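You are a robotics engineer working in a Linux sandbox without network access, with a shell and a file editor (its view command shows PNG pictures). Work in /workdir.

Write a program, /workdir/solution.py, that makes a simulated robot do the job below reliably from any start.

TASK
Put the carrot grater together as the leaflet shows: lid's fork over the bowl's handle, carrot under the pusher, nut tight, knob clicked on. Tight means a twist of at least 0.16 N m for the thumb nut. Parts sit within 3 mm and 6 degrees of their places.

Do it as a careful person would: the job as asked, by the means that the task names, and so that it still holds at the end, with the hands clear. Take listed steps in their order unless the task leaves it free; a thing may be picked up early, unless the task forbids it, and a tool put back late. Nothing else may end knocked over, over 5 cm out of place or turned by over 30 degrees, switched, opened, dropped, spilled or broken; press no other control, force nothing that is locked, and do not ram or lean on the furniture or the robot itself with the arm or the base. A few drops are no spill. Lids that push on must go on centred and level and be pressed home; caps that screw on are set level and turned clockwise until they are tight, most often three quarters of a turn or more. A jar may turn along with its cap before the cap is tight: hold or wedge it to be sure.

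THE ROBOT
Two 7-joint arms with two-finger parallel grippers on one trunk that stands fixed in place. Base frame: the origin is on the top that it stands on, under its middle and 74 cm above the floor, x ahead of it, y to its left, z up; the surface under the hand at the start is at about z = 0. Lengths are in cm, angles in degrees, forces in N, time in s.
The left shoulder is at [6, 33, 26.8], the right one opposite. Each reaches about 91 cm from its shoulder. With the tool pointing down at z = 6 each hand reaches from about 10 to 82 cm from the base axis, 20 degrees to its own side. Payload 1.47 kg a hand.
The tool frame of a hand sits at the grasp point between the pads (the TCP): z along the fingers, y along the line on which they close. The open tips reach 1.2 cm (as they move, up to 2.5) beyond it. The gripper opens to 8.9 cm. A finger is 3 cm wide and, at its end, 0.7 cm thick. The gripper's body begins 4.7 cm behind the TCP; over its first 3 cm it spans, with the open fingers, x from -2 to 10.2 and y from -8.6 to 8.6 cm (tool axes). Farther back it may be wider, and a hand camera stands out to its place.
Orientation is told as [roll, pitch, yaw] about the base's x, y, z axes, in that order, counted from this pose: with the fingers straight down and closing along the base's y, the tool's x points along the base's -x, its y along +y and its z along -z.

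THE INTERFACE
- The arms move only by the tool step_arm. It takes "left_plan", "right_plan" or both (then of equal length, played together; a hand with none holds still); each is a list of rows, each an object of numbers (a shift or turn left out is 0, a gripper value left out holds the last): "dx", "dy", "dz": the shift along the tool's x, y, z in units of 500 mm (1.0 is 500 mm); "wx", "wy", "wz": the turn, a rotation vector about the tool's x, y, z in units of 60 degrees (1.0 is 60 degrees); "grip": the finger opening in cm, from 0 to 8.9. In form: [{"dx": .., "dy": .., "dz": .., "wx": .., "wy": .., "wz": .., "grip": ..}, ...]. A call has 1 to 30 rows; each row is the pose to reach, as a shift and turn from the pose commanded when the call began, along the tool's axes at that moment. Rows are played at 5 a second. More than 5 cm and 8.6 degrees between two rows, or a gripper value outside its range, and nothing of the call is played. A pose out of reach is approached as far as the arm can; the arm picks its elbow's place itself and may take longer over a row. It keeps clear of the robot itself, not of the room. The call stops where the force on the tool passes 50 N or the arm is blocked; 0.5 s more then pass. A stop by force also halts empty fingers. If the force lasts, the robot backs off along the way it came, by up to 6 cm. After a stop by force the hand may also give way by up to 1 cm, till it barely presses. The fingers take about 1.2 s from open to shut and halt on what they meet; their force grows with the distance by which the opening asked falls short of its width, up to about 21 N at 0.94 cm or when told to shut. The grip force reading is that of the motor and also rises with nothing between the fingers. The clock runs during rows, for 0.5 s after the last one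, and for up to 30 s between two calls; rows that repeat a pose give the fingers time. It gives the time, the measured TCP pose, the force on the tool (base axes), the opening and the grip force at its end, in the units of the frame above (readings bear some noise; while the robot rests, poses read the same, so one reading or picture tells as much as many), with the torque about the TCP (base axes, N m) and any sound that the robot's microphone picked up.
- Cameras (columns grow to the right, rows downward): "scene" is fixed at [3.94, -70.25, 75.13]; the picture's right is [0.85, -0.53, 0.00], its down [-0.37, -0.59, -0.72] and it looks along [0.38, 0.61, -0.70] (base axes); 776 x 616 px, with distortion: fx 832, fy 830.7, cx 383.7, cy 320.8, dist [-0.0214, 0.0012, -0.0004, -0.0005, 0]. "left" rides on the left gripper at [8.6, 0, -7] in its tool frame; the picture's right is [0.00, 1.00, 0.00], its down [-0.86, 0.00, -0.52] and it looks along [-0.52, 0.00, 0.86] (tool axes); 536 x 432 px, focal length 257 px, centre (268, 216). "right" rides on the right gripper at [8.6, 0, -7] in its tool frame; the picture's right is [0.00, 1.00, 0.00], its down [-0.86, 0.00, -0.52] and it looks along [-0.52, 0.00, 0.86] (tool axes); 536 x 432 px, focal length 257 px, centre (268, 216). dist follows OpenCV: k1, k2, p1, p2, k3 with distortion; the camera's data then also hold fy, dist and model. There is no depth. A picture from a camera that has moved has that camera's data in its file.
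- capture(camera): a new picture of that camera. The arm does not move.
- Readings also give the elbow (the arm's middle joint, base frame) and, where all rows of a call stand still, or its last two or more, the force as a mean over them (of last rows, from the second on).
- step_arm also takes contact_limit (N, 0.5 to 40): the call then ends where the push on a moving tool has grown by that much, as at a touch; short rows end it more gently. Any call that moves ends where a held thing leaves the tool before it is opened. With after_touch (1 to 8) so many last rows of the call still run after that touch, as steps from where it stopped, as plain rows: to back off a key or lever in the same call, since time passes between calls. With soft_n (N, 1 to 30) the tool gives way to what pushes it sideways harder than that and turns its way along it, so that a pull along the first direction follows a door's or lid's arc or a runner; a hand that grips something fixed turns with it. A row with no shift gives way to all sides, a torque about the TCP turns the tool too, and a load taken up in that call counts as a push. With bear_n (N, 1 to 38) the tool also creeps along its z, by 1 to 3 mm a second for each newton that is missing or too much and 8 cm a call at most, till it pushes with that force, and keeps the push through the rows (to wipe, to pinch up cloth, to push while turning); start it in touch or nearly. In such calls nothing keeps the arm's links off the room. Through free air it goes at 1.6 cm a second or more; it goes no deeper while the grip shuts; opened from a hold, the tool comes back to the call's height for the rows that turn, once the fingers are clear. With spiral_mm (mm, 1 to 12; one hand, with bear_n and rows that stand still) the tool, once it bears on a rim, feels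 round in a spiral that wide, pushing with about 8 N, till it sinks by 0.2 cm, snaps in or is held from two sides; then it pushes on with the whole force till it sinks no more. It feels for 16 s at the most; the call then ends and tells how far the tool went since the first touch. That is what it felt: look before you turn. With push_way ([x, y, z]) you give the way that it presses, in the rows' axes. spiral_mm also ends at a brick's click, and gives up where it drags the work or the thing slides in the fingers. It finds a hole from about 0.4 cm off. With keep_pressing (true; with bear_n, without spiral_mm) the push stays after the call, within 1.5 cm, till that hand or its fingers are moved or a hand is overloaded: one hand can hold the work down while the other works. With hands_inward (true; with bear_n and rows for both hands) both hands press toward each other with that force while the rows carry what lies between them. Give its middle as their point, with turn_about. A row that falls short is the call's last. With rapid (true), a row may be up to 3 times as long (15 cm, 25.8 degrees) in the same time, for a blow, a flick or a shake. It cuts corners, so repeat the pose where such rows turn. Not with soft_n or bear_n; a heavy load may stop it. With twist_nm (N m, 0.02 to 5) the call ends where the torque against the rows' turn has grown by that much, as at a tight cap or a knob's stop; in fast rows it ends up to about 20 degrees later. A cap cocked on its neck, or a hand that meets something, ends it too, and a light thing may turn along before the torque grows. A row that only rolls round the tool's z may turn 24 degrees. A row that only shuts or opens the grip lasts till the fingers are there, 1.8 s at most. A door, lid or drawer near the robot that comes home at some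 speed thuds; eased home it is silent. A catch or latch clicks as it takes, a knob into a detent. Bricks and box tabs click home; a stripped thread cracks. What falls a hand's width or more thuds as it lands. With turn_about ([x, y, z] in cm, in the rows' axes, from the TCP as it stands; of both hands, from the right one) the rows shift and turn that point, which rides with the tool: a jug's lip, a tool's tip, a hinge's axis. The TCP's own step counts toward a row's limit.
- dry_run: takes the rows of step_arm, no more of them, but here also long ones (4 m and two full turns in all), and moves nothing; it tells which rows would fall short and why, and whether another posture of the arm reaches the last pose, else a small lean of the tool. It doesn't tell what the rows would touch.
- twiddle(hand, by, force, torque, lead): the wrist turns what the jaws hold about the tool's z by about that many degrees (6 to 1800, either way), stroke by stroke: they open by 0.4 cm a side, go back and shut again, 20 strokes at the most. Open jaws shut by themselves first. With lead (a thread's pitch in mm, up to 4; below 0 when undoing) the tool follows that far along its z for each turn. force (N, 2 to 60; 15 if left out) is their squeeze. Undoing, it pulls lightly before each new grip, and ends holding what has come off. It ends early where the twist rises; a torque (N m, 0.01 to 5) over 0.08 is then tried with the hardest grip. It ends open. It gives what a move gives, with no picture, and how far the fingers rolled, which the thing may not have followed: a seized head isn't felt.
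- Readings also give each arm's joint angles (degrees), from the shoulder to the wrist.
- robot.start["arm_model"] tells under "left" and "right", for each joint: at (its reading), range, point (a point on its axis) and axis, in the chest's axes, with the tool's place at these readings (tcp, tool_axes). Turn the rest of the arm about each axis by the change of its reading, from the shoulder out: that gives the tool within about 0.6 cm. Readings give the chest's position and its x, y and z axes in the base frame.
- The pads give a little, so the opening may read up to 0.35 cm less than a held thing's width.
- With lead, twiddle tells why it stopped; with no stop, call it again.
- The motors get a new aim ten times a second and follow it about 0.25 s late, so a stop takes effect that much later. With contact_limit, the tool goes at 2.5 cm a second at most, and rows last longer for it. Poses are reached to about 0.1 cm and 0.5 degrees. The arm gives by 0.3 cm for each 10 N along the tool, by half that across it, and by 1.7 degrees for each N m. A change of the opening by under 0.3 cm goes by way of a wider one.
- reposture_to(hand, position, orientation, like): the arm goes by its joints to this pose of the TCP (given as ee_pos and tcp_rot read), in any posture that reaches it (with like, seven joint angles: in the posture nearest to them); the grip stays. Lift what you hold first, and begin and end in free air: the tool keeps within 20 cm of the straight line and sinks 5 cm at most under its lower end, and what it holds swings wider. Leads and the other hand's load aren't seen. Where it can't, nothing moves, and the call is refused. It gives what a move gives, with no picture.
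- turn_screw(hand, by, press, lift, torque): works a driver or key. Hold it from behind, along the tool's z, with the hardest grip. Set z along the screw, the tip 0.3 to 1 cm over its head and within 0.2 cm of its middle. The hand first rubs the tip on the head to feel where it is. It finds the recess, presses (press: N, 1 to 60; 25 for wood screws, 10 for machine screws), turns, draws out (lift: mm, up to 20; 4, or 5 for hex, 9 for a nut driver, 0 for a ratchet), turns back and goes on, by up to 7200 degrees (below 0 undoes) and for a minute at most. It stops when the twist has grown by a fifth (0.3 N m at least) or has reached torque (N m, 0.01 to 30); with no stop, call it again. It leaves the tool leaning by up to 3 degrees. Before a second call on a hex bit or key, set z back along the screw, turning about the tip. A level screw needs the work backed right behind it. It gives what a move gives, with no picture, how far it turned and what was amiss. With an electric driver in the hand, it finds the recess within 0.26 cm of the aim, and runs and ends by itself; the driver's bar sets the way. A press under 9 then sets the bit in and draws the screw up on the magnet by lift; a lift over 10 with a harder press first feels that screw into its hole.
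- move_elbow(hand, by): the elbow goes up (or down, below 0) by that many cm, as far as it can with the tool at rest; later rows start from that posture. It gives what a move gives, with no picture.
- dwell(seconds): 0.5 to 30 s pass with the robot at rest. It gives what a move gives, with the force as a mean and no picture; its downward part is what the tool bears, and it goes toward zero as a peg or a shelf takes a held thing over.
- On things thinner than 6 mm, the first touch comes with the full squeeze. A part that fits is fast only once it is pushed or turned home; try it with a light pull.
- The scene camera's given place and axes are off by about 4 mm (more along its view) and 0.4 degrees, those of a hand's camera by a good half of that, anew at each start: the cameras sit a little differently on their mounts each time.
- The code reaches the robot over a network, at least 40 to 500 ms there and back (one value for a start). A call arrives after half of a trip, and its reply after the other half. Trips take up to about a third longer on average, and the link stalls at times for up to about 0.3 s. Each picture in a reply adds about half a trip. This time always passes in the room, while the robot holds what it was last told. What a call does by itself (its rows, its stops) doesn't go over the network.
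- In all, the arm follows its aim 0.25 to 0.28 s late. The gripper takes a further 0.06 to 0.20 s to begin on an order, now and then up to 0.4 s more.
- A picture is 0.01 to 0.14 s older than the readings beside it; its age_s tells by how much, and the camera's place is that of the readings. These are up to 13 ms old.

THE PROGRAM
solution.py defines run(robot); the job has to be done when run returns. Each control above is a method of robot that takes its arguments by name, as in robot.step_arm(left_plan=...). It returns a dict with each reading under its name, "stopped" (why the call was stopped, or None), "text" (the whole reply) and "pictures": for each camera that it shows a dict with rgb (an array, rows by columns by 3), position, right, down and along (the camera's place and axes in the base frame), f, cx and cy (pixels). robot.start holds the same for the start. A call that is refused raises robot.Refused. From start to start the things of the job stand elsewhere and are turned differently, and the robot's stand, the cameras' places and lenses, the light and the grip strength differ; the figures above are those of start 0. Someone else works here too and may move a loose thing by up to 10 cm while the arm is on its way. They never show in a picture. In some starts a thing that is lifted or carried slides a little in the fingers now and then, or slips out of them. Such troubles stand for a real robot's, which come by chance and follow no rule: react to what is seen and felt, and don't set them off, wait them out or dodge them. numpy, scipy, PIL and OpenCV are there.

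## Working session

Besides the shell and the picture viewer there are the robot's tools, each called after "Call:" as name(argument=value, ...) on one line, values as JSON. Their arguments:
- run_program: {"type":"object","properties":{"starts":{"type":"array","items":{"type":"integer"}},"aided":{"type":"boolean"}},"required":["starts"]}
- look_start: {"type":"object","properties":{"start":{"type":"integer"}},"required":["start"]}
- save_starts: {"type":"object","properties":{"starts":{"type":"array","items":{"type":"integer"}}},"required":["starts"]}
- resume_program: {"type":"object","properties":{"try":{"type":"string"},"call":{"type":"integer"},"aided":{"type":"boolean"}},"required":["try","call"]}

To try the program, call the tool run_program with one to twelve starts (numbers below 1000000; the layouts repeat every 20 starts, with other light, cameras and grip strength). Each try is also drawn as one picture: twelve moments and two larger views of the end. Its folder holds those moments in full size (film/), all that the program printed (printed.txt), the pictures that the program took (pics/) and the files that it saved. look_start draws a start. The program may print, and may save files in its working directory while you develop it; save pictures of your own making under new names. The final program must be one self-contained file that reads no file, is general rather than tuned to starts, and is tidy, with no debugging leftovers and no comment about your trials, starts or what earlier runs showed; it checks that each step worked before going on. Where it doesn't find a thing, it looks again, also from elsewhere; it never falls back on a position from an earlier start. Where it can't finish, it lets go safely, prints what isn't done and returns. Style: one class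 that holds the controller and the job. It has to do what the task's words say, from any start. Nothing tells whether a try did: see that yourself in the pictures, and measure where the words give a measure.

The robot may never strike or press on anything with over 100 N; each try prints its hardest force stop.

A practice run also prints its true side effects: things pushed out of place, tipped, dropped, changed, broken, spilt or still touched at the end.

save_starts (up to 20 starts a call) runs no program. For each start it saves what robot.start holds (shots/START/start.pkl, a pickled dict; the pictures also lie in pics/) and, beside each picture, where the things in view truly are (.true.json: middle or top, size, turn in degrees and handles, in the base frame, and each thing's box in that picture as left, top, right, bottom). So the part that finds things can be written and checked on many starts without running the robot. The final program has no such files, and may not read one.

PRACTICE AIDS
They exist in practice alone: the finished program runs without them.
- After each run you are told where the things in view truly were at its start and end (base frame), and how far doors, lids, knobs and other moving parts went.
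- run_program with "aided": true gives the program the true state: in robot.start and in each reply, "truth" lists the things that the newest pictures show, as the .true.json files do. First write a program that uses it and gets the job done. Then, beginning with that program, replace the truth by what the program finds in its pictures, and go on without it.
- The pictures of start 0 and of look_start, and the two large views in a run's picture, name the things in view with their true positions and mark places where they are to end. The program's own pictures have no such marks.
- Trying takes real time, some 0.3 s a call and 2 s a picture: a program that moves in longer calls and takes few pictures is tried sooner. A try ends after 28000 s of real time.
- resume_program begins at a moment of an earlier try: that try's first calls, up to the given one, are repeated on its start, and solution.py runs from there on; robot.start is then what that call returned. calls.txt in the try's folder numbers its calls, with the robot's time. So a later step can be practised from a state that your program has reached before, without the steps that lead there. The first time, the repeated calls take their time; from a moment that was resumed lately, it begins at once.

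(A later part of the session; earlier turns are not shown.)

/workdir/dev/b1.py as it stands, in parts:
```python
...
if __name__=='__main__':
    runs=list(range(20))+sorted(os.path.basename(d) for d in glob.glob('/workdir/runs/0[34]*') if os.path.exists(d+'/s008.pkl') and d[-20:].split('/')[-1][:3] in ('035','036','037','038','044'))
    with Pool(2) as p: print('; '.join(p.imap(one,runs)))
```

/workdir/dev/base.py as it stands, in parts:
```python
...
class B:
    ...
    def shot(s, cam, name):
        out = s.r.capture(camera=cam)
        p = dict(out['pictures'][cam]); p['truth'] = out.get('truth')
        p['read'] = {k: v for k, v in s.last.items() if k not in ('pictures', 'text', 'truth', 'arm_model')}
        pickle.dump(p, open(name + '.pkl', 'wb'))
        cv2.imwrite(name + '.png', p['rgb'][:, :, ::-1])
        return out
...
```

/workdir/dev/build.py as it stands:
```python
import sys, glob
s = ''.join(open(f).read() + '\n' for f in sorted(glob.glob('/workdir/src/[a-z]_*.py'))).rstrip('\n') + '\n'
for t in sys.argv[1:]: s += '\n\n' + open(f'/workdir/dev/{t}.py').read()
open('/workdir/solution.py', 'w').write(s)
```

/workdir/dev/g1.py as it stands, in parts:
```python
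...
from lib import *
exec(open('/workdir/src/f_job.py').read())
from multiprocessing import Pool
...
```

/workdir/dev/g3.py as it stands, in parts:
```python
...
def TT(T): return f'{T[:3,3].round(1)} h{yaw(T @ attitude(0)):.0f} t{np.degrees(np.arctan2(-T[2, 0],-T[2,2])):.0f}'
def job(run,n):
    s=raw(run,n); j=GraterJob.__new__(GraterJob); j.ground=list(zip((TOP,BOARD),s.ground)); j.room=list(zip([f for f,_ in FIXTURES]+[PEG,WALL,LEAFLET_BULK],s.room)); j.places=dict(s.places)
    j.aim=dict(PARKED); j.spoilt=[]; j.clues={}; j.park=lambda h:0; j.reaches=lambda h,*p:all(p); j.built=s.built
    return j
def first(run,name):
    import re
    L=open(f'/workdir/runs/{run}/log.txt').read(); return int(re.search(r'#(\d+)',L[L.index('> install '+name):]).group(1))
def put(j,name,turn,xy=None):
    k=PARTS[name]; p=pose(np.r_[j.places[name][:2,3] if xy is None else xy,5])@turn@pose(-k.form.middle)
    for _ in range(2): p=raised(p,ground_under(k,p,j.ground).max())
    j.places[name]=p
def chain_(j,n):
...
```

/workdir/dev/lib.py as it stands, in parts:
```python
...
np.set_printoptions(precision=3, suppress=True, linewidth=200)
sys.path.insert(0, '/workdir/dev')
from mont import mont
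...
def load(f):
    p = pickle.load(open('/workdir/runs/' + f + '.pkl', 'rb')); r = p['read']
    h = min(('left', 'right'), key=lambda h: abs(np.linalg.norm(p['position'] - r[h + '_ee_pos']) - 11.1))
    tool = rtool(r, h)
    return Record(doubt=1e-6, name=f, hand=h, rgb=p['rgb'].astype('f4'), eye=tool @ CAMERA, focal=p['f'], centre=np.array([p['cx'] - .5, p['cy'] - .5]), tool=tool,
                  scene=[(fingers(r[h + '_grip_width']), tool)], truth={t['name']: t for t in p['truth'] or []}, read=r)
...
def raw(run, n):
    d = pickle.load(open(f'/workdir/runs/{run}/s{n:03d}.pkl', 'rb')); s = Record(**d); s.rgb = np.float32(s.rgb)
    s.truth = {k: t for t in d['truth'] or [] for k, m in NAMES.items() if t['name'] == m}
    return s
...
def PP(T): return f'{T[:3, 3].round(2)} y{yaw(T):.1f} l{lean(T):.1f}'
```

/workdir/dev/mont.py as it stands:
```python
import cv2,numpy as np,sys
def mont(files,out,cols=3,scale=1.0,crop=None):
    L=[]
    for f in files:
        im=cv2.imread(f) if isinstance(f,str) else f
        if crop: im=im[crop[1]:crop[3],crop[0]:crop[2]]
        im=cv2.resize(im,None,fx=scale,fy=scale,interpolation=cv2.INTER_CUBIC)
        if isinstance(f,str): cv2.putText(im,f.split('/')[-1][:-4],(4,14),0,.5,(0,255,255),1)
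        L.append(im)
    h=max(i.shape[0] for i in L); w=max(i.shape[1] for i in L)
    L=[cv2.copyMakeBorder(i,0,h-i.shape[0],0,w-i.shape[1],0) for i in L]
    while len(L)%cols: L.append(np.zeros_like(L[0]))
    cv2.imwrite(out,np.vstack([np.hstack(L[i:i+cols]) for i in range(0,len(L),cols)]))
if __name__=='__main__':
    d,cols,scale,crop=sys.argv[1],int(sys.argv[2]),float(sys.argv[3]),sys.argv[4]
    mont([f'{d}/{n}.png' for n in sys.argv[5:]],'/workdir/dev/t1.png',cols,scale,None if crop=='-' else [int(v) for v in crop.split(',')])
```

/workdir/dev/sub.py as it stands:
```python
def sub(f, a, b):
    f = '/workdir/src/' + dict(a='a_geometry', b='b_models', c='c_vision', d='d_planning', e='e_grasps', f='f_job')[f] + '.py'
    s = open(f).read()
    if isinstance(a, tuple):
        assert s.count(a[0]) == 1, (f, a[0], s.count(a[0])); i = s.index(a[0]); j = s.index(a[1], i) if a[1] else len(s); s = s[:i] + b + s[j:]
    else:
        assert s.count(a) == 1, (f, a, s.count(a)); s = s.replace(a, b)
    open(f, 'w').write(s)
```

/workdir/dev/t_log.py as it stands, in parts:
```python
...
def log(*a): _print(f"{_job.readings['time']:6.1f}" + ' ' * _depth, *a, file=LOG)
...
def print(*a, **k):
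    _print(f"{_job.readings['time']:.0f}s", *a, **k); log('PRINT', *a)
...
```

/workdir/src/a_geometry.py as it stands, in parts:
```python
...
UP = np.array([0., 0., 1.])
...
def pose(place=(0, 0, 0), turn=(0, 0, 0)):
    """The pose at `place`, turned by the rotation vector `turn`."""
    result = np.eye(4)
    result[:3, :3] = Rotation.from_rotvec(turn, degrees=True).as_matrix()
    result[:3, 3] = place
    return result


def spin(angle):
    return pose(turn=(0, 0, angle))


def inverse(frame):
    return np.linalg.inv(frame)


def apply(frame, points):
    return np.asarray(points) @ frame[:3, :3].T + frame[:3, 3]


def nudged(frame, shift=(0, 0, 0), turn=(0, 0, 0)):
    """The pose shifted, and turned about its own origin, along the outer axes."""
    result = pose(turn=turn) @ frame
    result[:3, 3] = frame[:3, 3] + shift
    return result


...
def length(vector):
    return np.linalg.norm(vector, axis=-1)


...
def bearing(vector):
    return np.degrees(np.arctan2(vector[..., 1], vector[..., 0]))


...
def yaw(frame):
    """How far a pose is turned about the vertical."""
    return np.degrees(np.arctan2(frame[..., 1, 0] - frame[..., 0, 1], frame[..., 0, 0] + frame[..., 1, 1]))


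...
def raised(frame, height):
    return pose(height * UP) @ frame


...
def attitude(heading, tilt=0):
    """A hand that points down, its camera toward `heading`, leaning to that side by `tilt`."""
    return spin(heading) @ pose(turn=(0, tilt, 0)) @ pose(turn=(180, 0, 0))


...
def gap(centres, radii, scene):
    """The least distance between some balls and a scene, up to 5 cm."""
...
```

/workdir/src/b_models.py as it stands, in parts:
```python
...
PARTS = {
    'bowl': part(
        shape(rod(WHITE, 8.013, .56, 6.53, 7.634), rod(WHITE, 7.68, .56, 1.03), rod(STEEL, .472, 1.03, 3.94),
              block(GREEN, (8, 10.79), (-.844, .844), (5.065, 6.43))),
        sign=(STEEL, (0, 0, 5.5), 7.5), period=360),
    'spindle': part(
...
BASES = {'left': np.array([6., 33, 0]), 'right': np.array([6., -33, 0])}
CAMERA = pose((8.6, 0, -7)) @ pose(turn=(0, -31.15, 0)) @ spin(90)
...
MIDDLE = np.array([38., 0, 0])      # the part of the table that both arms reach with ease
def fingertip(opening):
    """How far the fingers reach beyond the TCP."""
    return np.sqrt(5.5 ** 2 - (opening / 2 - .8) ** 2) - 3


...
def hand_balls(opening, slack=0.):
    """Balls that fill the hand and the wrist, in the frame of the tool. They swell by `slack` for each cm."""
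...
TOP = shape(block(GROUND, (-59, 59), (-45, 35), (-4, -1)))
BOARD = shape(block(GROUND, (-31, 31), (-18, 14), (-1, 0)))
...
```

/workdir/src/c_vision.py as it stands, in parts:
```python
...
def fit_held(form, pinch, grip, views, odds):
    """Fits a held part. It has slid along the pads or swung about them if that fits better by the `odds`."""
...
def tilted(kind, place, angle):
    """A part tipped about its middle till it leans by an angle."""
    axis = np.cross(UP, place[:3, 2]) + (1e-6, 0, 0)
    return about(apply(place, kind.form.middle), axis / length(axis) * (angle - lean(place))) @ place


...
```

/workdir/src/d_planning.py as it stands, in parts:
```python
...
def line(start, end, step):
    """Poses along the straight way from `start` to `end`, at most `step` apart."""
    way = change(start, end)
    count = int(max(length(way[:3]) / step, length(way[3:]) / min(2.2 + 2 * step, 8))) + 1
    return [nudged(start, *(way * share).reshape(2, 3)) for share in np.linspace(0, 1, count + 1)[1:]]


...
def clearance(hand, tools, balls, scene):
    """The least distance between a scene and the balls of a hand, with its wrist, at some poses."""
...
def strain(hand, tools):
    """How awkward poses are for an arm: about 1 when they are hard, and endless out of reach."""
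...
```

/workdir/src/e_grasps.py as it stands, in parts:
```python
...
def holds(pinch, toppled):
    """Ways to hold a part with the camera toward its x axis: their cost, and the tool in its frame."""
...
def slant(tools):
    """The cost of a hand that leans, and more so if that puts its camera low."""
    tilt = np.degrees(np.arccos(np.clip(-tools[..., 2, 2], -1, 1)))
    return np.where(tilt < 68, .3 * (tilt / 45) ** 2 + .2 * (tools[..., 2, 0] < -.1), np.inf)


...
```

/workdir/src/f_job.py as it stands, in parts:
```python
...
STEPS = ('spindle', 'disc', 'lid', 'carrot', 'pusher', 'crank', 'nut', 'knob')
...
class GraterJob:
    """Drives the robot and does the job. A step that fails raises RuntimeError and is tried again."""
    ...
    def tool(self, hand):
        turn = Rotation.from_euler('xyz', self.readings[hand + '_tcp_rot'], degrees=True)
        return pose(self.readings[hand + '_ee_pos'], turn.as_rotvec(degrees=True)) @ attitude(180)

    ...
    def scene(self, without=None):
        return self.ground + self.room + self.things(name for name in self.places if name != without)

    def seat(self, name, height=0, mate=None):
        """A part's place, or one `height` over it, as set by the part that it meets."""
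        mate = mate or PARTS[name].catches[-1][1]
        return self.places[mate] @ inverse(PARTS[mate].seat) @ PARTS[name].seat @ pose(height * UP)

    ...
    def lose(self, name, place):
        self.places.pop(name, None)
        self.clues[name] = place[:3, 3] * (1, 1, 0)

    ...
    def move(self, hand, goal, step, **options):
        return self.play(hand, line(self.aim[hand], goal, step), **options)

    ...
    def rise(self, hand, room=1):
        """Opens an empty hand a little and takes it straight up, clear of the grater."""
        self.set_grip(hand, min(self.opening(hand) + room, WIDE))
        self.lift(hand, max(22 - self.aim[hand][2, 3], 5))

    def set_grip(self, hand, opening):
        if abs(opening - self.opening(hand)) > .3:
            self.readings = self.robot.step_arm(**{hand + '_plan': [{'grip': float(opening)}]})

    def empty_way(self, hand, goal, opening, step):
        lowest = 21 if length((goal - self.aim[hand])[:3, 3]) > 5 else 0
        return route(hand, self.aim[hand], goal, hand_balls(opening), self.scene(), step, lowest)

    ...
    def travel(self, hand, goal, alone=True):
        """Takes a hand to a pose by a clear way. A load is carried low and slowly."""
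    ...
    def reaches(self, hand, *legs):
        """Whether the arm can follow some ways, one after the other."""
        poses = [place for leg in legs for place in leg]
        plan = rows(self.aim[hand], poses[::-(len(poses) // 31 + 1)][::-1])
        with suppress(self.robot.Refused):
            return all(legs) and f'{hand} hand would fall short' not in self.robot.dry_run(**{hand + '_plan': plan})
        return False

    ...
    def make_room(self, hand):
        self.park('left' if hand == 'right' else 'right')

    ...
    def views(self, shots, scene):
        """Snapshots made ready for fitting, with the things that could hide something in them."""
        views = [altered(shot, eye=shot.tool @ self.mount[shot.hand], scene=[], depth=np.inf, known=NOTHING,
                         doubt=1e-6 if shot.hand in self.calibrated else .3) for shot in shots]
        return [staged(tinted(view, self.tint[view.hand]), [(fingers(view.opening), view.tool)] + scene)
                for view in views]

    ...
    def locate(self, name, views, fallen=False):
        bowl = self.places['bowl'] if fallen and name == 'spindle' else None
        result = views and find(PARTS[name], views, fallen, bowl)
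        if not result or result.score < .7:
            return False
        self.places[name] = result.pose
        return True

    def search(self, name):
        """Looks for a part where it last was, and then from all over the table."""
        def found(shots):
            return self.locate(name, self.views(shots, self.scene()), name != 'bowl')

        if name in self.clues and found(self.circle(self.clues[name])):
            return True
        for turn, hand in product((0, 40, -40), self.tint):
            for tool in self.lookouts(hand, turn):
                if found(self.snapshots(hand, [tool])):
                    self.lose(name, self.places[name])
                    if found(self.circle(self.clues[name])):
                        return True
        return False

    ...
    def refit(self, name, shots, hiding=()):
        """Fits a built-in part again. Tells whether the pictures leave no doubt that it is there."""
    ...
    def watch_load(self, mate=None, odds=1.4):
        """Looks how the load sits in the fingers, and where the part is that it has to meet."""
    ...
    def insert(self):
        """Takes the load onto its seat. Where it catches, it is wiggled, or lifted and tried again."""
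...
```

View /tmp/o.png

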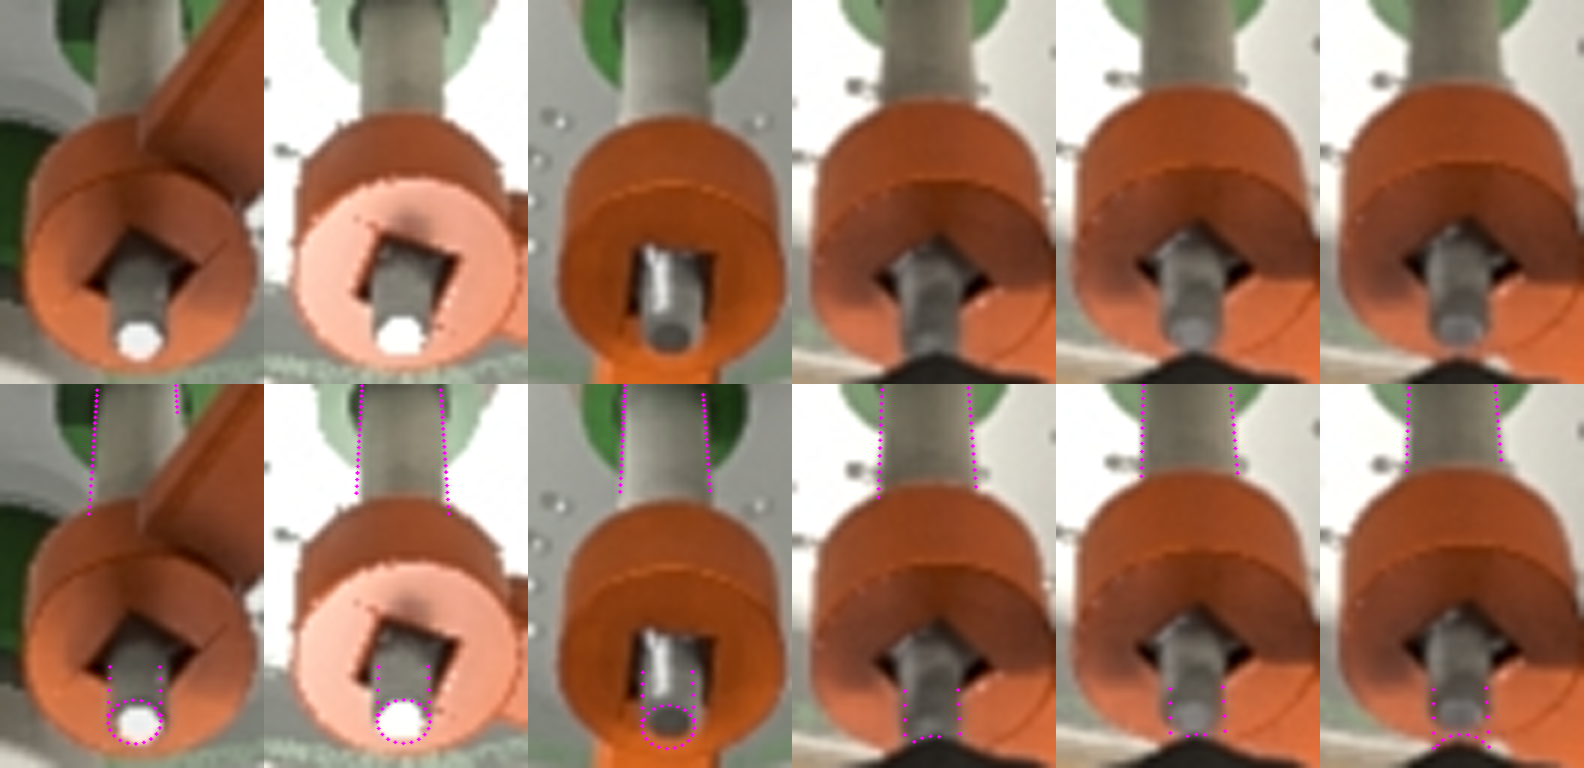

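```bash
cd /workdir && export OMP_NUM_THREADS=1 OPENBLAS_NUM_THREADS=1; cat > dev/n1.py <<'EOF'
import sys; sys.path.insert(0,'/workdir/dev')
from lib import *
exec(open('/workdir/src/f_job.py').read())
import os,re
from multiprocessing import Pool
def jobat(s):
    j=GraterJob.__new__(GraterJob); j.places={k:v.copy() for k,v in s.places.items()}; j.built=s.built; j.mount=s.mount; j.tint=s.tint; j.calibrated=set(BASES)
    j.ground=list(zip((TOP,BOARD),s.ground)); j.room=[]
    k=PARTS[s.load[0]]; j.load=Record(name=s.load[0],kind=k,pinch=k.pinches[0],grip=s.load[1],hand=s.hand)
    j.snapshot=lambda h:Record(hand=s.hand,rgb=s.rgb,tool=s.tool,opening=s.opening,focal=s.focal,centre=s.centre)
    return j
def one(a):
    run,name,cnt=a
    L=open(f'/workdir/runs/{run}/log.txt').read()
    if '> install '+name not in L: return ''
    L=L[L.index('> install '+name):]
    if '> insert' not in L: return ''
    L=L[L.index('> insert'):]; L=L[:L.index('> let_go')] if '> let_go' in L else L
    ns=[int(n) for n in re.findall(r'#(\d+)[^\n]*\n[^\n]*fit_held[^\n]*\n[^\n]*refit',L)]
    o=''
    for n in ns[:cnt]:
        s=raw(run,n)
        if s.load[0]!=name: break
        j=jobat(s); c,m=PARTS[name].catches[0]
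        if o: j.places=P; j.load.grip=G
        else: a0=j.seat(name,c,m)[:3,3]
        try: j.watch_load(m)
        except RuntimeError as e: o+=' ERR'
        P=j.places; G=j.load.grip
        d=(j.seat(name,c,m)[:3,3]-a0)@spin(yaw(s.tool@attitude(0)))[:3,:3]
        o+=f' {d[0]*100:.0f},{d[1]*100:.0f}'
    return o and f'{run[1:3]}_{run[9:]} t{np.degrees(np.arctan2(-s.tool[2,0],-s.tool[2,2])):.0f} n{len(ns)}'+o
if __name__=='__main__':
    runs=sys.argv[3:] or sorted(os.path.basename(d) for d in glob.glob('/workdir/runs/0[345]*') if os.path.exists(d+'/s008.pkl') and os.path.basename(d)[:3] in ('036','037','038','044','046'))
    with Pool(2) as p:
        for name in sys.argv[1].split(','): print(name,'; '.join(filter(None,p.imap(one,[(r,name,int(sys.argv[2])) for r in runs]))))
EOF
timeout 500 python3 dev/n1.py nut,crank,knob,lid,disc 1
```

```text
nut 36_40 t1 n1 -18,-2; 36_41 t30 n3 24,3; 36_42 t30 n1 -2,7; 36_45 t0 n2 -8,-4; 36_50 t0 n1 -0,-2; 36_51 t0 n1 1,10; 36_53 t0 n1 -8,-5; 36_55 t2 n1 1,7; 36_57 t0 n1 -4,3; 36_58 t30 n3 22,4; 36_59 t0 n1 -2,5; 37_61 t30 n3 21,1; 37_63 t0 n1 -6,0; 37_64 t0 n1 -2,4; 37_66 t0 n1 -8,-1; 37_67 t15 n16 9,-5; 37_68 t-0 n1 -12,0; 37_70 t0 n1 -7,-8; 37_72 t0 n2 -6,-6; 37_74 t0 n1 -1,2; 37_76 t15 n3 18,3; 37_78 t30 n3 21,16; 37_79 t0 n9 6,4; 38_81 t-0 n1 -8,4; 38_82 t30 n1 -2,3; 38_83 t30 n3 10,14; 38_86 t-0 n1 -2,1; 38_98 t30 n1 12,6; 44_1024 t0 n1 -9,4; 44_1067 t0 n1 -4,2; 44_1068 t0 n1 -11,-1; 44_1081 t30 n3 17,6; 44_1096 t0 n1 -18,-1; 44_85 t0 n1 -5,-4; 46_2003 t0 n1 -13,3; 46_2014 t1 n16 -19,7
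crank 36_40 t0 n1 10,-2; 36_41 t-0 n1 -11,-1; 36_42 t-15 n1 -3,5; 36_45 t31 n5 8,0; 36_50 t15 n1 7,3; 36_51 t0 n1 -2,2; 36_53 t30 n1 -6,4; 36_55 t29 n2 23,10; 36_57 t0 n1 0,0; 36_58 t-0 n1 6,-4; 36_59 t-41 n1 0,0; 37_61 t-1 n1 -7,0; 37_63 t29 n1 11,7; 37_64 t-0 n1 9,6; 37_66 t30 n1 3,5; 37_67 t30 n3 -0,-1; 37_70 t14 n1 1,6; 37_72 t40 n4 7,2; 37_74 t0 n1 5,1; 37_76 t0 n1 6,3; 37_78 t-1 n1 -3,6; 37_79 t31 n1 -5,-2; 38_81 t0 n1 0,0; 38_82 t-15 n1 4,6; 38_83 t15 n1 3,7; 38_86 t30 n1 9,3; 38_98 t-0 n1 3,-2; 44_1024 t0 n1 5,4; 44_1067 t14 n1 7,2; 44_1068 t-15 n1 -2,5; 44_1081 t-0 n1 -1,2; 44_1096 t31 n1 5,10; 44_85 t-0 n1 7,2; 46_2003 t1 n1 3,2; 46_2014 t0 n1 0,0
knob 36_40 t15 n1 1,5; 36_41 t-0 n1 8,8; 36_42 t15 n1 2,6; 36_45 t29 n1 -5,5; 36_50 t29 n1 -6,5; 36_51 t15 n1 8,7; 36_53 t-1 n1 5,8; 36_55 t30 n1 -3,8; 36_57 t18 n1 2,5; 36_58 t-15 n2 -19,17; 36_59 t15 n1 1,6; 37_61 t-0 n1 -1,5; 37_63 t14 n1 3,2; 37_64 t40 n1 -1,-2; 37_66 t-45 n1 4,8; 37_67 t30 n1 -9,1; 37_68 t-0 n1 6,5; 37_70 t30 n1 -5,5; 37_72 t14 n1 -1,4; 37_74 t-1 n1 11,7; 37_76 t15 n1 -3,0; 37_78 t-17 n2 -21,19; 37_79 t15 n1 -1,9; 38_81 t-0 n1 -4,1; 38_82 t14 n1 -1,6; 38_83 t15 n1 0,4; 38_86 t-45 n1 -4,12; 38_98 t-15 n1 -5,8; 44_1024 t-0 n1 1,4; 44_1067 t30 n1 -2,7; 44_1068 t-55 n1 7,2; 44_1081 t-1 n1 3,6; 44_1096 t45 n1 2,6; 46_2003 t14 n1 6,5
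lid 36_40 t40 n1 10,3; 36_41 t14 n2 0,0; 36_42 t30 n1 -12,-10; 36_45 t15 n1 0,0; 36_49 t16 n1 0,0; 36_50 t-15 n1 0,0; 36_51 t15 n1 0,0; 36_53 t15 n1 0,0; 36_55 t15 n1 0,0; 36_57 t-15 n1 0,0; 36_58 t15 n3 0,0; 36_59 t-15 n1 0,0; 37_61 t15 n2 0,0; 37_63 t15 n1 0,0; 37_64 t15 n1 0,0; 37_66 t-15 n1 0,0; 37_67 t-15 n1 0,0; 37_68 t15 n1 0,0; 37_70 t-15 n1 0,0; 37_72 t15 n2 0,0; 37_74 t15 n1 0,0; 37_76 t-15 n1 0,0; 37_78 t15 n1 0,0; 37_79 t-18 n1 0,0; 38_80 t40 n1 2,1; 38_81 t14 n1 0,0; 38_82 t16 n2 0,0; 38_83 t15 n1 0,0; 38_85 t15 n1 0,0; 38_86 t-15 n1 0,0; 38_89 t15 n1 0,0; 38_95 t15 n2 0,0; 38_98 t15 n1 0,0; 44_1024 t15 n1 0,0; 44_1042 t30 n1 -9,-14; 44_1067 t15 n2 0,0; 44_1068 t15 n1 0,0; 44_1081 t15 n1 0,0; 44_1094 t15 n1 0,0; 44_1096 t-15 n1 0,0; 44_85 t14 n3 0,0; 46_2003 t15 n1 0,0; 46_2014 t14 n1 0,0
disc 36_40 t40 n1 13,3; 36_41 t40 n1 2,1; 36_42 t40 n1 -8,10; 36_45 t40 n1 -7,0; 36_49 t40 n1 -2,-4; 36_50 t41 n3 22,-5; 36_51 t40 n2 17,2; 36_53 t40 n1 -2,4; 36_55 t40 n1 15,12; 36_57 t40 n1 -1,11; 36_58 t40 n9 20,4; 36_59 t40 n2 3,2; 37_61 t40 n1 -4,5; 37_63 t40 n2 9,13; 37_64 t40 n1 -8,1; 37_66 t40 n2 -24,-2; 37_67 t40 n1 4,-1; 37_68 t40 n2 9,8; 37_70 t40 n1 -4,-1; 37_72 t40 n2 9,7; 37_74 t40 n1 -11,2; 37_76 t40 n3 22,0; 37_78 t40 n1 9,14; 37_79 t40 n1 -12,9; 38_80 t40 n1 4,5; 38_81 t40 n1 7,-3; 38_82 t40 n1 -6,3; 38_83 t39 n7 24,6; 38_85 t40 n2 9,3; 38_86 t40 n1 1,4; 38_89 t40 n1 6,-1; 38_95 t40 n3 28,9; 38_98 t40 n2 -23,5; 44_1024 t40 n2 -1,9; 44_1042 t40 n2 12,2; 44_1067 t40 n1 -4,-1; 44_1068 t40 n2 10,4; 44_1081 t40 n2 7,2; 44_1094 t40 n1 -4,4; 44_1096 t40 n1 -1,6; 44_85 t40 n1 -12,-1; 46_2003 t40 n2 15,11; 46_2014 t40 n2 11,-3
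```

```bash
cd /workdir && export OMP_NUM_THREADS=1 OPENBLAS_NUM_THREADS=1; python3 - <<'EOF'
import sys; sys.path.insert(0,'/workdir/dev')
from sub import sub
sub('b', "'spindle': (.01, .01, .003, .7, .7, 5)", "'spindle': (.01, .01, .1, .25, .25, 5)")
sub('f', '''        if mate and not self.refit(mate, [shot], [(load.kind.form, shot.tool @ load.grip)]):
''', '''        # The load counts as a little wider, so that its outline is not taken for that of the mate.
        hiding = [(load.kind.form, shot.tool @ nudged(load.grip, .4 * (CAMERA @ spin(angle))[:3, 0]))
                  for angle in range(0, 360, 90)]
        if mate and not self.refit(mate, [shot], hiding):
''')
EOF
timeout 500 python3 dev/n1.py nut,crank,knob,disc 1; python3 dev/n1.py nut 16 046_start2014 037_start67 037_start79
```

```text
nut 36_40 t1 n1 0,-2; 36_41 t30 n3 5,3; 36_42 t30 n1 -1,7; 36_45 t0 n2 -0,-3; 36_50 t0 n1 0,-1; 36_51 t0 n1 1,8; 36_53 t0 n1 -0,-6; 36_55 t2 n1 -1,7; 36_57 t0 n1 1,-0; 36_58 t30 n3 3,4; 36_59 t0 n1 1,3; 37_61 t30 n3 5,0; 37_63 t0 n1 -0,-0; 37_64 t0 n1 1,5; 37_66 t0 n1 1,-2; 37_67 t15 n16 2,-5; 37_68 t-0 n1 -0,-1; 37_70 t0 n1 -1,-5; 37_72 t0 n2 -1,-6; 37_74 t0 n1 1,-0; 37_76 t15 n3 -1,3; 37_78 t30 n3 3,16; 37_79 t0 n9 2,3; 38_81 t-0 n1 -0,3; 38_82 t30 n1 2,3; 38_83 t30 n3 3,13; 38_86 t-0 n1 0,1; 38_98 t30 n1 4,6; 44_1024 t0 n1 1,5; 44_1067 t0 n1 1,-0; 44_1068 t0 n1 -1,-1; 44_1081 t30 n3 3,6; 44_1096 t0 n1 -0,-1; 44_85 t0 n1 -0,-5; 46_2003 t0 n1 -0,0; 46_2014 t1 n16 0,5
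crank 36_40 t0 n1 3,-2; 36_41 t-0 n1 0,0; 36_42 t-15 n1 -0,4; 36_45 t31 n5 1,0; 36_50 t15 n1 3,0; 36_51 t0 n1 0,0; 36_53 t30 n1 1,3; 36_55 t29 n2 6,10; 36_57 t0 n1 0,0; 36_58 t-0 n1 -2,-4; 36_59 t-41 n1 0,0; 37_61 t-1 n1 0,0; 37_63 t29 n1 3,7; 37_64 t-0 n1 0,0; 37_66 t30 n1 -0,5; 37_67 t30 n3 -1,-1; 37_70 t14 n1 0,3; 37_72 t40 n4 1,2; 37_74 t0 n1 0,0; 37_76 t0 n1 1,3; 37_78 t-1 n1 -2,6; 37_79 t31 n1 -1,-2; 38_81 t0 n1 0,0; 38_82 t-15 n1 2,5; 38_83 t15 n1 2,5; 38_86 t30 n1 4,3; 38_98 t-0 n1 1,-2; 44_1024 t0 n1 0,0; 44_1067 t14 n1 0,2; 44_1068 t-15 n1 -2,5; 44_1081 t-0 n1 0,0; 44_1096 t31 n1 3,10; 44_85 t-0 n1 0,2; 46_2003 t1 n1 -3,2; 46_2014 t0 n1 0,0
knob 36_40 t15 n1 1,6; 36_41 t-0 n1 8,7; 36_42 t15 n1 0,6; 36_45 t29 n1 -5,5; 36_50 t29 n1 -6,5; 36_51 t15 n1 9,6; 36_53 t-1 n1 5,8; 36_55 t30 n1 -3,8; 36_57 t18 n1 3,5; 36_58 t-15 n2 -19,16; 36_59 t15 n1 1,7; 37_61 t-0 n1 -1,5; 37_63 t14 n1 3,2; 37_64 t40 n1 -1,-2; 37_66 t-45 n1 4,7; 37_67 t30 n1 -9,1; 37_68 t-0 n1 7,3; 37_70 t30 n1 -5,5; 37_72 t14 n1 1,5; 37_74 t-1 n1 14,5; 37_76 t15 n1 -6,-1; 37_78 t-17 n2 -19,20; 37_79 t15 n1 1,9; 38_81 t-0 n1 -4,0; 38_82 t14 n1 -2,6; 38_83 t15 n1 1,5; 38_86 t-45 n1 -4,13; 38_98 t-15 n1 -9,12; 44_1024 t-0 n1 1,4; 44_1067 t30 n1 -2,7; 44_1068 t-55 n1 0,0; 44_1081 t-1 n1 4,5; 44_1096 t45 n1 2,6; 46_2003 t14 n1 7,6
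disc 36_40 t40 n1 -1,3; 36_41 t40 n1 3,2; 36_42 t40 n1 -0,11; 36_45 t40 n1 -5,-0; 36_49 t40 n1 -1,-5; 36_50 t41 n3 2,-6; 36_51 t40 n2 0,0; 36_53 t40 n1 -2,5; 36_55 t40 n1 -1,12; 36_57 t40 n1 -1,11; 36_58 t40 n9 11,5; 36_59 t40 n2 1,1; 37_61 t40 n1 -5,5; 37_63 t40 n2 -7,13; 37_64 t40 n1 -3,2; 37_66 t40 n2 -9,-2; 37_67 t40 n1 -2,-1; 37_68 t40 n2 4,9; 37_70 t40 n1 -4,0; 37_72 t40 n2 7,8; 37_74 t40 n1 -3,2; 37_76 t40 n3 -2,1; 37_78 t40 n1 -3,14; 37_79 t40 n1 -5,10; 38_80 t40 n1 -1,5; 38_81 t40 n1 1,-3; 38_82 t40 n1 1,2; 38_83 t39 n7 6,6; 38_85 t40 n2 4,3; 38_86 t40 n1 -2,4; 38_89 t40 n1 5,-1; 38_95 t40 n3 5,8; 38_98 t40 n2 -8,7; 44_1024 t40 n2 2,9; 44_1042 t40 n2 2,1; 44_1067 t40 n1 -1,-2; 44_1068 t40 n2 13,3; 44_1081 t40 n2 -1,1; 44_1094 t40 n1 -2,4; 44_1096 t40 n1 -1,6; 44_85 t40 n1 -3,-1; 46_2003 t40 n2 6,12; 46_2014 t40 n2 2,-4
nut 46_2014 t-0 n16 0,5 1,2 3,5 6,2 9,2 9,5 17,5 12,-0 11,4 14,1 14,1 19,3 15,5 20,5 15,7 20,5; 37_67 t11 n16 2,-5 4,0 6,-3 7,2 9,1 11,-0 13,-1 15,-0 16,-2 17,-2 18,-4 19,-6 20,-2 21,-3 23,-1 24,-1; 37_79 t1 n9 2,3 2,-2 3,-3 3,2 4,2 4,2 4,1 5,6 5,1
```

```bash
cd /workdir && export OMP_NUM_THREADS=1 OPENBLAS_NUM_THREADS=1; cat > /tmp/t7.py <<'EOF'
import sys; sys.path.insert(0,'/workdir/dev')
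from g3 import *
run='046_start2003'; n=first(run,'crank'); j=job(run,n); s=raw(run,n)
j.tint=s.tint; j.mount=s.mount; j.calibrated=set(BASES)
def shot(f):
    d=json.load(open(f+'.json')); e=pose(d['position']); e[:3,:3]=np.c_[d['right'],d['down'],d['along']]
    return Record(hand='right',rgb=np.float32(cv2.imread(f+'.png')[...,::-1]),tool=e@inverse(CAMERA),opening=8.9,focal=d['f'],centre=np.array([267.5,215.5]))
del j.places['crank']
S=[shot(f'/workdir/runs/045_start2003/pics/{k}_right') for k in (357,359,362)]
print(j.locate('crank',j.views(S,j.scene()),True)); p=j.places['crank']; print(PP(p)); print(p)
pickle.dump(p,open('/tmp/crank2003.pkl','wb'))
print(chain_(j,'crank'))
EOF
python3 /tmp/t7.py; tail -32 runs/045_start2003/calls.txt | tr '\n' ';'
```

```text
True
[14.18 -2.4   1.28] y-59.4 l90.0
[[ 0.429 -0.038  0.903 14.182]
 [-0.899  0.08   0.431 -2.404]
 [-0.088 -0.996  0.     1.281]
 [ 0.     0.     0.     1.   ]]
crank [14.18 -2.4   1.28] y-59.4 l90.0: NONE (5s)
285 708.6 s capture;286 712.9 s step_arm;287 713.2 s capture;288 717.5 s step_arm;289 717.7 s capture;290 741.2 s step_arm;291 741.4 s capture;292 745.7 s step_arm;293 746.0 s capture;294 750.2 s step_arm;295 750.5 s capture;296 774.3 s step_arm;297 774.5 s capture;298 778.8 s step_arm;299 779.0 s capture;300 783.3 s step_arm;301 783.6 s capture;302 808.5 s step_arm;303 808.8 s capture;304 813.1 s step_arm;305 813.3 s capture;306 817.6 s step_arm;307 817.8 s capture;308 844.0 s step_arm;309 844.2 s capture;310 848.5 s step_arm;311 848.8 s capture;312 853.0 s step_arm;313 853.3 s capture;314 878.0 s step_arm;315 881.3 s step_arm;316 882.9 s move_elbow;
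```

```bash
cd /workdir && export OMP_NUM_THREADS=1 OPENBLAS_NUM_THREADS=1; cat > /tmp/t8.py <<'EOF'
import sys; sys.path.insert(0,'/workdir/dev')
from g3 import *
run='046_start2003'; j=job(run,first(run,'crank')); start=j.places['crank']=pickle.load(open('/tmp/crank2003.pkl','rb')); kind=PARTS['crank']
others=j.scene('crank')[2:]; itself=[(kind.form,start)]
rest=tilted(kind,start,35)
for pinch in kind.pinches:
  for cost,hold in holds(pinch,True):
    turn=bearing(start[2,:2])+180*(hold[0,2]>0); g=pose((pinch.x,0,0),(0,0,turn))@hold; T=start@g
    if np.isfinite(slant(T)) and np.isfinite(slant(rest@g)):
        nb,wb=hand_balls(pinch.width+.5),hand_balls(pinch.width+1.2)
        c=[clearance('right',T,nb,j.ground),clearance('right',T,nb,itself),clearance('right',[raised(T,h) for h in (0,1,2.5,5)],wb,itself),clearance('right',[raised(T,h) for h in (0,1,2.5,5)],wb,others),clearance('left',[raised(T,h) for h in (0,1,2.5,5)],wb,others)]
        if c[1]>-.1: print(pinch.width,TT(T),np.round(c,2),np.round([strain(h,T) for h in BASES],1))
EOF
python3 /tmp/t8.py
```

```text
0.67 [19.2 -6.4  2.4] h26 t-0 [-0.05  0.16  0.16  1.86  1.86] [0.2 0.1]
0.67 [19.2 -6.4  2.8] h26 t-0 [0.12 0.16 0.16 2.15 2.15] [0.2 0.1]
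0.67 [19.9 -6.1  2.3] h26 t20 [-0.48  0.25  0.26 -2.24 -2.24] [0. 0.]
0.67 [19.9 -6.1  2.7] h26 t20 [-0.09  0.26  0.26 -2.27 -2.27] [0. 0.]
0.67 [20.3 -6.   2. ] h26 t35 [-0.8   0.25  0.3  -2.88 -2.88] [0. 0.]
0.67 [20.4 -5.9  1.7] h26 t45 [-2.58  0.25  0.31 -2.67 -2.67] [0. 0.]
0.67 [20.5 -5.8  1.4] h26 t55 [-4.1   0.25  0.31 -4.91 -4.91] [0.  0.1]
0.67 [20.5 -5.8  1.8] h26 t55 [-3.7   0.26  0.31 -4.61 -4.61] [0.  0.1]
0.67 [20.5 -5.8  1.4] h-154 t-55 [-1.18  0.25  0.31 -4.91 -4.91] [1.3 inf]
0.67 [20.5 -5.8  1.8] h-154 t-55 [-0.78  0.26  0.31 -4.61 -4.61] [1.3 inf]
0.67 [20.4 -5.9  1.7] h-154 t-45 [-1.    0.25  0.31 -1.94 -1.94] [1.2 inf]
0.67 [20.3 -6.   2. ] h-154 t-35 [-0.8   0.25  0.3  -0.76 -0.76] [ 1. inf]
0.67 [19.9 -6.1  2.3] h-154 t-20 [-0.48  0.25  0.26  2.26  2.26] [0.6 1.4]
0.67 [19.9 -6.1  2.7] h-154 t-20 [-0.09  0.26  0.26  2.47  2.47] [0.6 1.4]
0.67 [19.2 -6.4  2.4] h-154 t0 [-0.05  0.16  0.16  5.    5.  ] [0.1 0.9]
0.67 [19.2 -6.4  2.8] h-154 t0 [0.12 0.16 0.16 5.   5.  ] [0.1 0.9]
```

```bash
cd /workdir && export OMP_NUM_THREADS=1 OPENBLAS_NUM_THREADS=1; awk '/does not sit/{f=1} f' runs/046_start2014/log.txt | head -42 | cut -c1-150 | sed "s/  */ /g" | uniq -f1 -c | cut -c5-; grep -c reaches runs/046_start2014/log.txt
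```

```text
  1 1050.7 PRINT Trouble: the nut does not sit in its place.
  1 1050.7 > install nut
  1 1050.7 > pick nut
  1 1050.7 > search nut
  1 1056.5 #116 right [40.93 4.07 23.74] h-20 t-15 TRUE [7.1, -2.7, 0.7] y-121.0 t0
  1 1061.2 #117 right [40.08 7.38 23.68] h50 t-15 TRUE [7.1, -2.7, 0.7] y-121.0 t0
  1 1065.9 #118 right [36.71 7.62 23.68] h120 t-15 TRUE [7.1, -2.7, 0.7] y-121.0 t0
  1 1065.9 settle rec [12.35 -0.29 6.66] y146.4 l89.0 <3> = fit([10.23 -0.1 5.25] y-28.1 l90.0 s0.39 e111 sc0.80) 
  1 1065.9 settle rec [ 7.36 -2.6 0.5 ] y6.3 l8.1 <3> = fit([ 6.77 -2.87 0.01] y1.8 l0.0 s0.47 e167 sc0.84) 
  1 1065.9 settle rec [ 7.44 -2.5 1.91] h-173 t-9 <3> = fit([ 6.77 -2.87 0.01] y-176.6 l0.0 s0.47 e164 sc0.84) 
  1 1065.9 locate nut <3> True = True 
  1 1065.9 search = True 
  1 1065.9 PRINT Trouble: no grasp takes the nut to its place.
  1 1065.9 > install nut
  1 1065.9 > pick nut
  1 1065.9 > search nut
  1 1097.0 #119 right [23.06 -1.9 23.69] h-4 t-15 TRUE [7.1, -2.7, 0.7] y-121.0 t0
  1 1101.7 #120 right [21.38 1.01 23.69] h65 t-15 TRUE [7.1, -2.7, 0.7] y-121.0 t0
  1 1106.5 #121 right [18.02 0.43 23.62] h136 t-15 TRUE [7.1, -2.7, 0.7] y-121.0 t0
  1 1106.5 settle rec [ 7.23 -2.66 0.26] y154.0 l2.2 <3> = fit([ 7.12 -2.69 0.01] y149.6 l0.0 s0.62 e232 sc1.06) 
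  1 1106.5 settle rec [ 7.18 -2.65 1.58] h-165 t0 <3> = fit([ 7.12 -2.69 0.01] y-165.3 l0.0 s0.62 e232 sc1.06) 
  1 1106.5 settle rec [ 7.2 -2.67 0.19] y15.2 l1.0 <3> = fit([ 7.12 -2.69 0.01] y14.7 l0.0 s0.62 e232 sc1.06) 
  1 1106.5 locate nut <3> True = True 
  1 1106.5 search = True 
  1 1106.5 plan nut = plan(right [ 8.23 -2.99 3.01] h165 t-50 -> [ 35.89 -14.69 3.98] h-15 t-50 spare 1.2 cost 4.7 DETOUR) 
  1 1125.5 #122 right [ 8.27 -2.98 7.86] h165 t-50 TRUE [7.1, -2.7, 0.7] y-121.0 t0
  1 1125.5 settle rec [ 7.12 -2.69 0.01] y149.6 l0.0 <1> = fit([ 7.12 -2.69 -0.02] y149.7 l0.0 s0.55 e85 sc0.94) 
  1 1125.5 reaches right <3> <1> <8> <2> = False [3, 1, 8, 2]
  2 1149.4 reaches left <12> <1> <9> <2> = False [12, 1, 9, 2]
  1 1149.4 reaches right <11> <1> <8> <2> = False [11, 1, 8, 2]
  1 1149.4 reaches left <12> <1> <0> <2> = False [12, 1, 0, 2]
  1 1149.4 reaches right <11> <1> <8> <2> = False [11, 1, 8, 2]
  1 1149.4 reaches right <11> <1> <7> <2> = False [11, 1, 7, 2]
  1 1149.4 reaches left <12> <1> <8> <2> = False [12, 1, 8, 2]
  1 1149.4 PRINT Trouble: no grasp takes the nut to its place.
  1 1149.4 > install nut
  1 1149.4 > pick nut
  1 1149.4 > search nut
  1 1178.0 #123 left [18.26 -3.53 23.72] h-137 t-15 TRUE [7.1, -2.7, 0.7] y-121.0 t0
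  1 1182.6 #124 left [21.6 -4.25 23.69] h-68 t-15 TRUE [7.1, -2.7, 0.7] y-121.0 t0
  1 1189.1 #125 left [23.5 -1.4 23.71] h3 t-15 TRUE [7.1, -2.7, 0.7] y-121.0 t0
37
```

```bash
cd /workdir && export OMP_NUM_THREADS=1 OPENBLAS_NUM_THREADS=1; cat >> src/e_grasps.py <<'EOF'


def shoves(kind, place, ground, others):
    """Ways for shut fingers to push a part along the ground. Those that leave it freest cost least."""
    points, middle = apply(place, kind.form.edges[:, 0]), apply(place, kind.form.middle)
    level, balls = min(points[:, 2].min(), 1), hand_balls(0, .025)
    obstacles = others + (ground[1:] if level < .5 else [])
    for angle in range(0, 360, 15):
        way, aside = spin(angle)[:3, :2].T
        gaps = [gap(points + distance * way, np.zeros(len(points)), obstacles) for distance in range(7)]
        remoteness = length(middle + 6 * way - MIDDLE)
        if min(gaps) < min(gaps[0] - .15, .5) or remoteness > max(length(middle - MIDDLE), 28):
            continue
        rear = ((middle - points) @ way)[abs((middle - points) @ aside) < 2].max()
        behind = (middle - (rear + 1.4) * way) * (1, 1, 0) + (level + .4) * UP
        for hand, side, tilt in product(BASES, (-90, 90), (-30, -15, 0, 15, 30)):
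            tip = behind + 1.5 * abs(np.sin(np.radians(tilt))) * UP
            start = pose(tip) @ attitude(angle + side, tilt) @ pose(-fingertip(0) * UP)
            hover, end = raised(start, 5), nudged(start, 6.7 * way)
            cost = remoteness / 10 - gaps[-1] / 2 + slant(start) + strain(hand, start) + strain(hand, end)
            if (np.isfinite(cost) and clearance(hand, line(start, end, 1), balls, ground + others) > .2
                    and clearance(hand, line(hover, start, 1), balls, ground + others + [(kind.form, place)]) > .2):
                yield Record(hand=hand, hover=hover, start=start, end=end, cost=cost)
EOF
python3 - <<'EOF'
import sys; sys.path.insert(0,'/workdir/dev')
from sub import sub
sub('f', '''        self.lose(name, self.places[name])
        raise RuntimeError(f'no grasp takes the {name} to its place')
''', '''        self.shove(name)
        self.lose(name, self.places[name])
        raise RuntimeError(f'no grasp takes the {name} to its place')

    def shove(self, name):
        """Pushes a part gently out of a tight spot, if there is room for that."""
        ways = shoves(PARTS[name], self.places[name], self.ground, self.scene(name)[len(self.ground):])
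        for way in sorted(ways, key=lambda way: way.cost)[:12]:
            self.make_room(way.hand)
            if self.reaches(way.hand, self.empty_way(way.hand, way.hover, 0, 30), [way.start, way.end]):
                self.set_grip(way.hand, 0)
                self.travel(way.hand, way.hover)
                if self.move(way.hand, way.start, .45, contact_limit=4):
                    self.move(way.hand, way.end, .4, contact_limit=4)
                self.rise(way.hand, 0)
                return
''')
EOF
cat > /tmp/t9.py <<'EOF'
import sys; sys.path.insert(0,'/workdir/dev')
from g3 import *
def show(j,n):
    t0=time.time(); W=sorted(shoves(PARTS[n],j.places[n],j.ground,j.scene(n)[2:]),key=lambda w:w.cost)
    print(n,PP(j.places[n]),len(W),f'{time.time()-t0:.1f}s',*[f'| {w.hand[0]} {TT(w.start)}>{w.end[:2,3].round(1)} c{w.cost:.1f}' for w in W[:2]])
run='046_start2003'; j=job(run,first(run,'crank')); j.places['crank']=pickle.load(open('/tmp/crank2003.pkl','rb')); show(j,'crank')
for run,name,turn,xy in [('044_start1042','crank',spin(-82),np.array([-9.2,-.2])),('037_start61','nut',spin(0),np.array([-9.4,0])),('037_start63','knob',spin(0),np.array([9.4,0])),('037_start63','nut',spin(0),np.array([-32.1,-.7])),('037_start63','nut',spin(0),np.array([13,0])),('037_start63','spindle',pose(turn=(97.7,0,0)),np.array([-10,0])),('037_start63','disc',spin(0),np.array([0,-15.2]))]:
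    j=job(run,first(run,name)); put(j,name,turn,j.places['bowl'][:2,3]+xy); show(j,name)
EOF
python3 /tmp/t9.py
```

```text
crank [14.18 -2.4   1.28] y-59.4 l90.0 52 0.5s | l [18.  -1.7  2.9] h-30 t-0>[14.7 -7.5] c0.3 | r [18.5 -2.1  3.2] h-30 t15>[15.2 -7.9] c0.4
crank [29.58 -9.47  0.98] y-82.0 l0.0 0 0.5s
nut [29.84  3.03  1.02] y0.0 l0.0 0 0.5s
knob [48.58 -2.    1.04] y0.0 l0.0 0 0.5s
nut [ 7.13 -2.68  0.04] y0.0 l0.0 4 0.3s | r [ 6.9 -5.6  3.3] h-30 t30>[10.2  0.2] c1.7 | l [ 6.9 -5.6  3.3] h-30 t30>[10.2  0.2] c1.7
nut [52.23 -1.98  1.04] y0.0 l0.0 12 0.3s | r [52.3 -4.7  4.1] h15 t-15>[50.6  1.8] c-0.0 | l [52.3  0.8  4.1] h-15 t-15>[50.6 -5.7] c0.1Traceback (most recent call last):
  File "/tmp/t9.py", line 8, in <module>
    j=job(run,first(run,name)); put(j,name,turn,j.places['bowl'][:2,3]+xy); show(j,name)
                                                                            ~~~~^^^^^^^^
  File "/tmp/t9.py", line 4, in show
    t0=time.time(); W=sorted(shoves(PARTS[n],j.places[n],j.ground,j.scene(n)[2:]),key=lambda w:w.cost)
                      ~~~~~~^^^^^^^^^^^^^^^^^^^^^^^^^^^^^^^^^^^^^^^^^^^^^^^^^^^^^^^^^^^^^^^^^^^^^^^^^^
  File "/workdir/src/e_grasps.py", line 108, in shoves
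    rear = ((middle - points) @ way)[abs((middle - points) @ aside) < 2].max()
    return umr_maximum(a, axis, None, out, keepdims, initial, where)
ValueError: zero-size array to reduction operation maximum which has no identity
```

```bash
cd /workdir && export OMP_NUM_THREADS=1 OPENBLAS_NUM_THREADS=1; python3 - <<'EOF'
import sys; sys.path.insert(0,'/workdir/dev')
from sub import sub
sub('e', ("        rear = ((middle - points) @ way)", None), '''        rear = ((middle - points) @ way)[abs((middle - points) @ aside) < 2].max(initial=.6)
        behind = (middle - (rear + 1.4) * way) * (1, 1, 0) + (level + .4) * UP
        for hand, side, tilt, offset in product(BASES, (-90, 90), (-30, -15, 0, 15, 30), (-1, 0, 1)):
            tip = behind + offset * aside + 1.5 * abs(np.sin(np.radians(tilt))) * UP
            start = pose(tip) @ attitude(angle + side, tilt) @ pose(-fingertip(0) * UP)
            hover, end = raised(start, 5), nudged(start, 6.7 * way)
            cost = remoteness / 10 - gaps[-1] / 2 + abs(offset) + slant(start) + strain(hand, start)
            if (np.isfinite(cost) and clearance(hand, line(start, end, 1), balls, ground + others) > .2
                    and clearance(hand, line(hover, start, 1), balls, ground + others + [(kind.form, place)]) > .2):
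                yield Record(hand=hand, hover=hover, start=start, end=end, cost=cost)
''')
EOF
python3 /tmp/t9.py
cat > dev/t_shove.py <<'EOF'
_plan = GraterJob.plan
_sh = None
def plan_(j, name):
    global _sh
    if _sh is None:
        rng = np.random.default_rng(int(abs(j.robot.start['right_ee_pos'][1] * 100 + j.robot.start['pictures']['scene']['position'][0] * 1e5)))
        _sh = list(rng.choice(STEPS, 1, replace=False))
    if name in _sh:
        _sh.remove(name); print('TEST SHOVE', name, P(j.places[name]))
        j.shove(name); j.lose(name, j.places[name]); raise RuntimeError('test')
    return _plan(j, name)
GraterJob.plan = plan_
EOF
sed -i 's/for n in .survey install pick insert search tighten/for n in '"'"'shove survey install pick insert search tighten/' dev/t_log.py; python3 dev/build.py t_log t_drop t_shove
```

```text
crank [14.18 -2.4   1.28] y-59.4 l90.0 150 1.4s | l [18.  -1.7  2.9] h-30 t-0>[14.7 -7.5] c0.2 | l [18.1 -2.7  2.9] h-45 t-0>[13.4 -7.4] c0.3
crank [29.58 -9.47  0.98] y-82.0 l0.0 15 1.3s | l [ 29.8 -17.8   4.1] h-165 t15>[ 28.  -11.3] c2.0 | l [ 29.2 -18.    4.2] h-165 t30>[ 27.5 -11.5] c2.0
nut [29.84  3.03  1.02] y0.0 l0.0 28 1.5s | l [29.   0.   4.1] h-165 t15>[27.2  6.5] c1.1 | l [28.4 -0.1  4.3] h-165 t30>[26.7  6.4] c1.1
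knob [48.58 -2.    1.04] y0.0 l0.0 0 1.4s
nut [ 7.13 -2.68  0.04] y0.0 l0.0 10 0.9s | r [ 6.9 -5.6  3.3] h-30 t30>[10.2  0.2] c1.7 | l [ 6.9 -5.6  3.3] h-30 t30>[10.2  0.2] c1.7
nut [52.23 -1.98  1.04] y0.0 l0.0 29 0.9s | r [52.3 -4.7  4.1] h15 t-15>[50.6  1.8] c-0.1 | l [52.3  0.8  4.1] h-15 t-15>[50.6 -5.7] c-0.0
spindle [29.17  5.63  3.36] y0.0 l97.7 44 1.4s | r [ 29.2 -11.    3.8] h0 t-0>[29.2 -4.3] c0.6 | l [ 29.2 -11.    3.8] h0 t-0>[29.2 -4.3] c0.7
disc [ 39.17 -17.19   1.04] y0.0 l0.0 84 0.6s | r [ 45.1 -23.1   3.8] h45 t-0>[ 40.4 -18.4] c1.2 | r [ 46.4 -21.4   3.8] h60 t-0>[ 40.6 -18. ] c1.4
```

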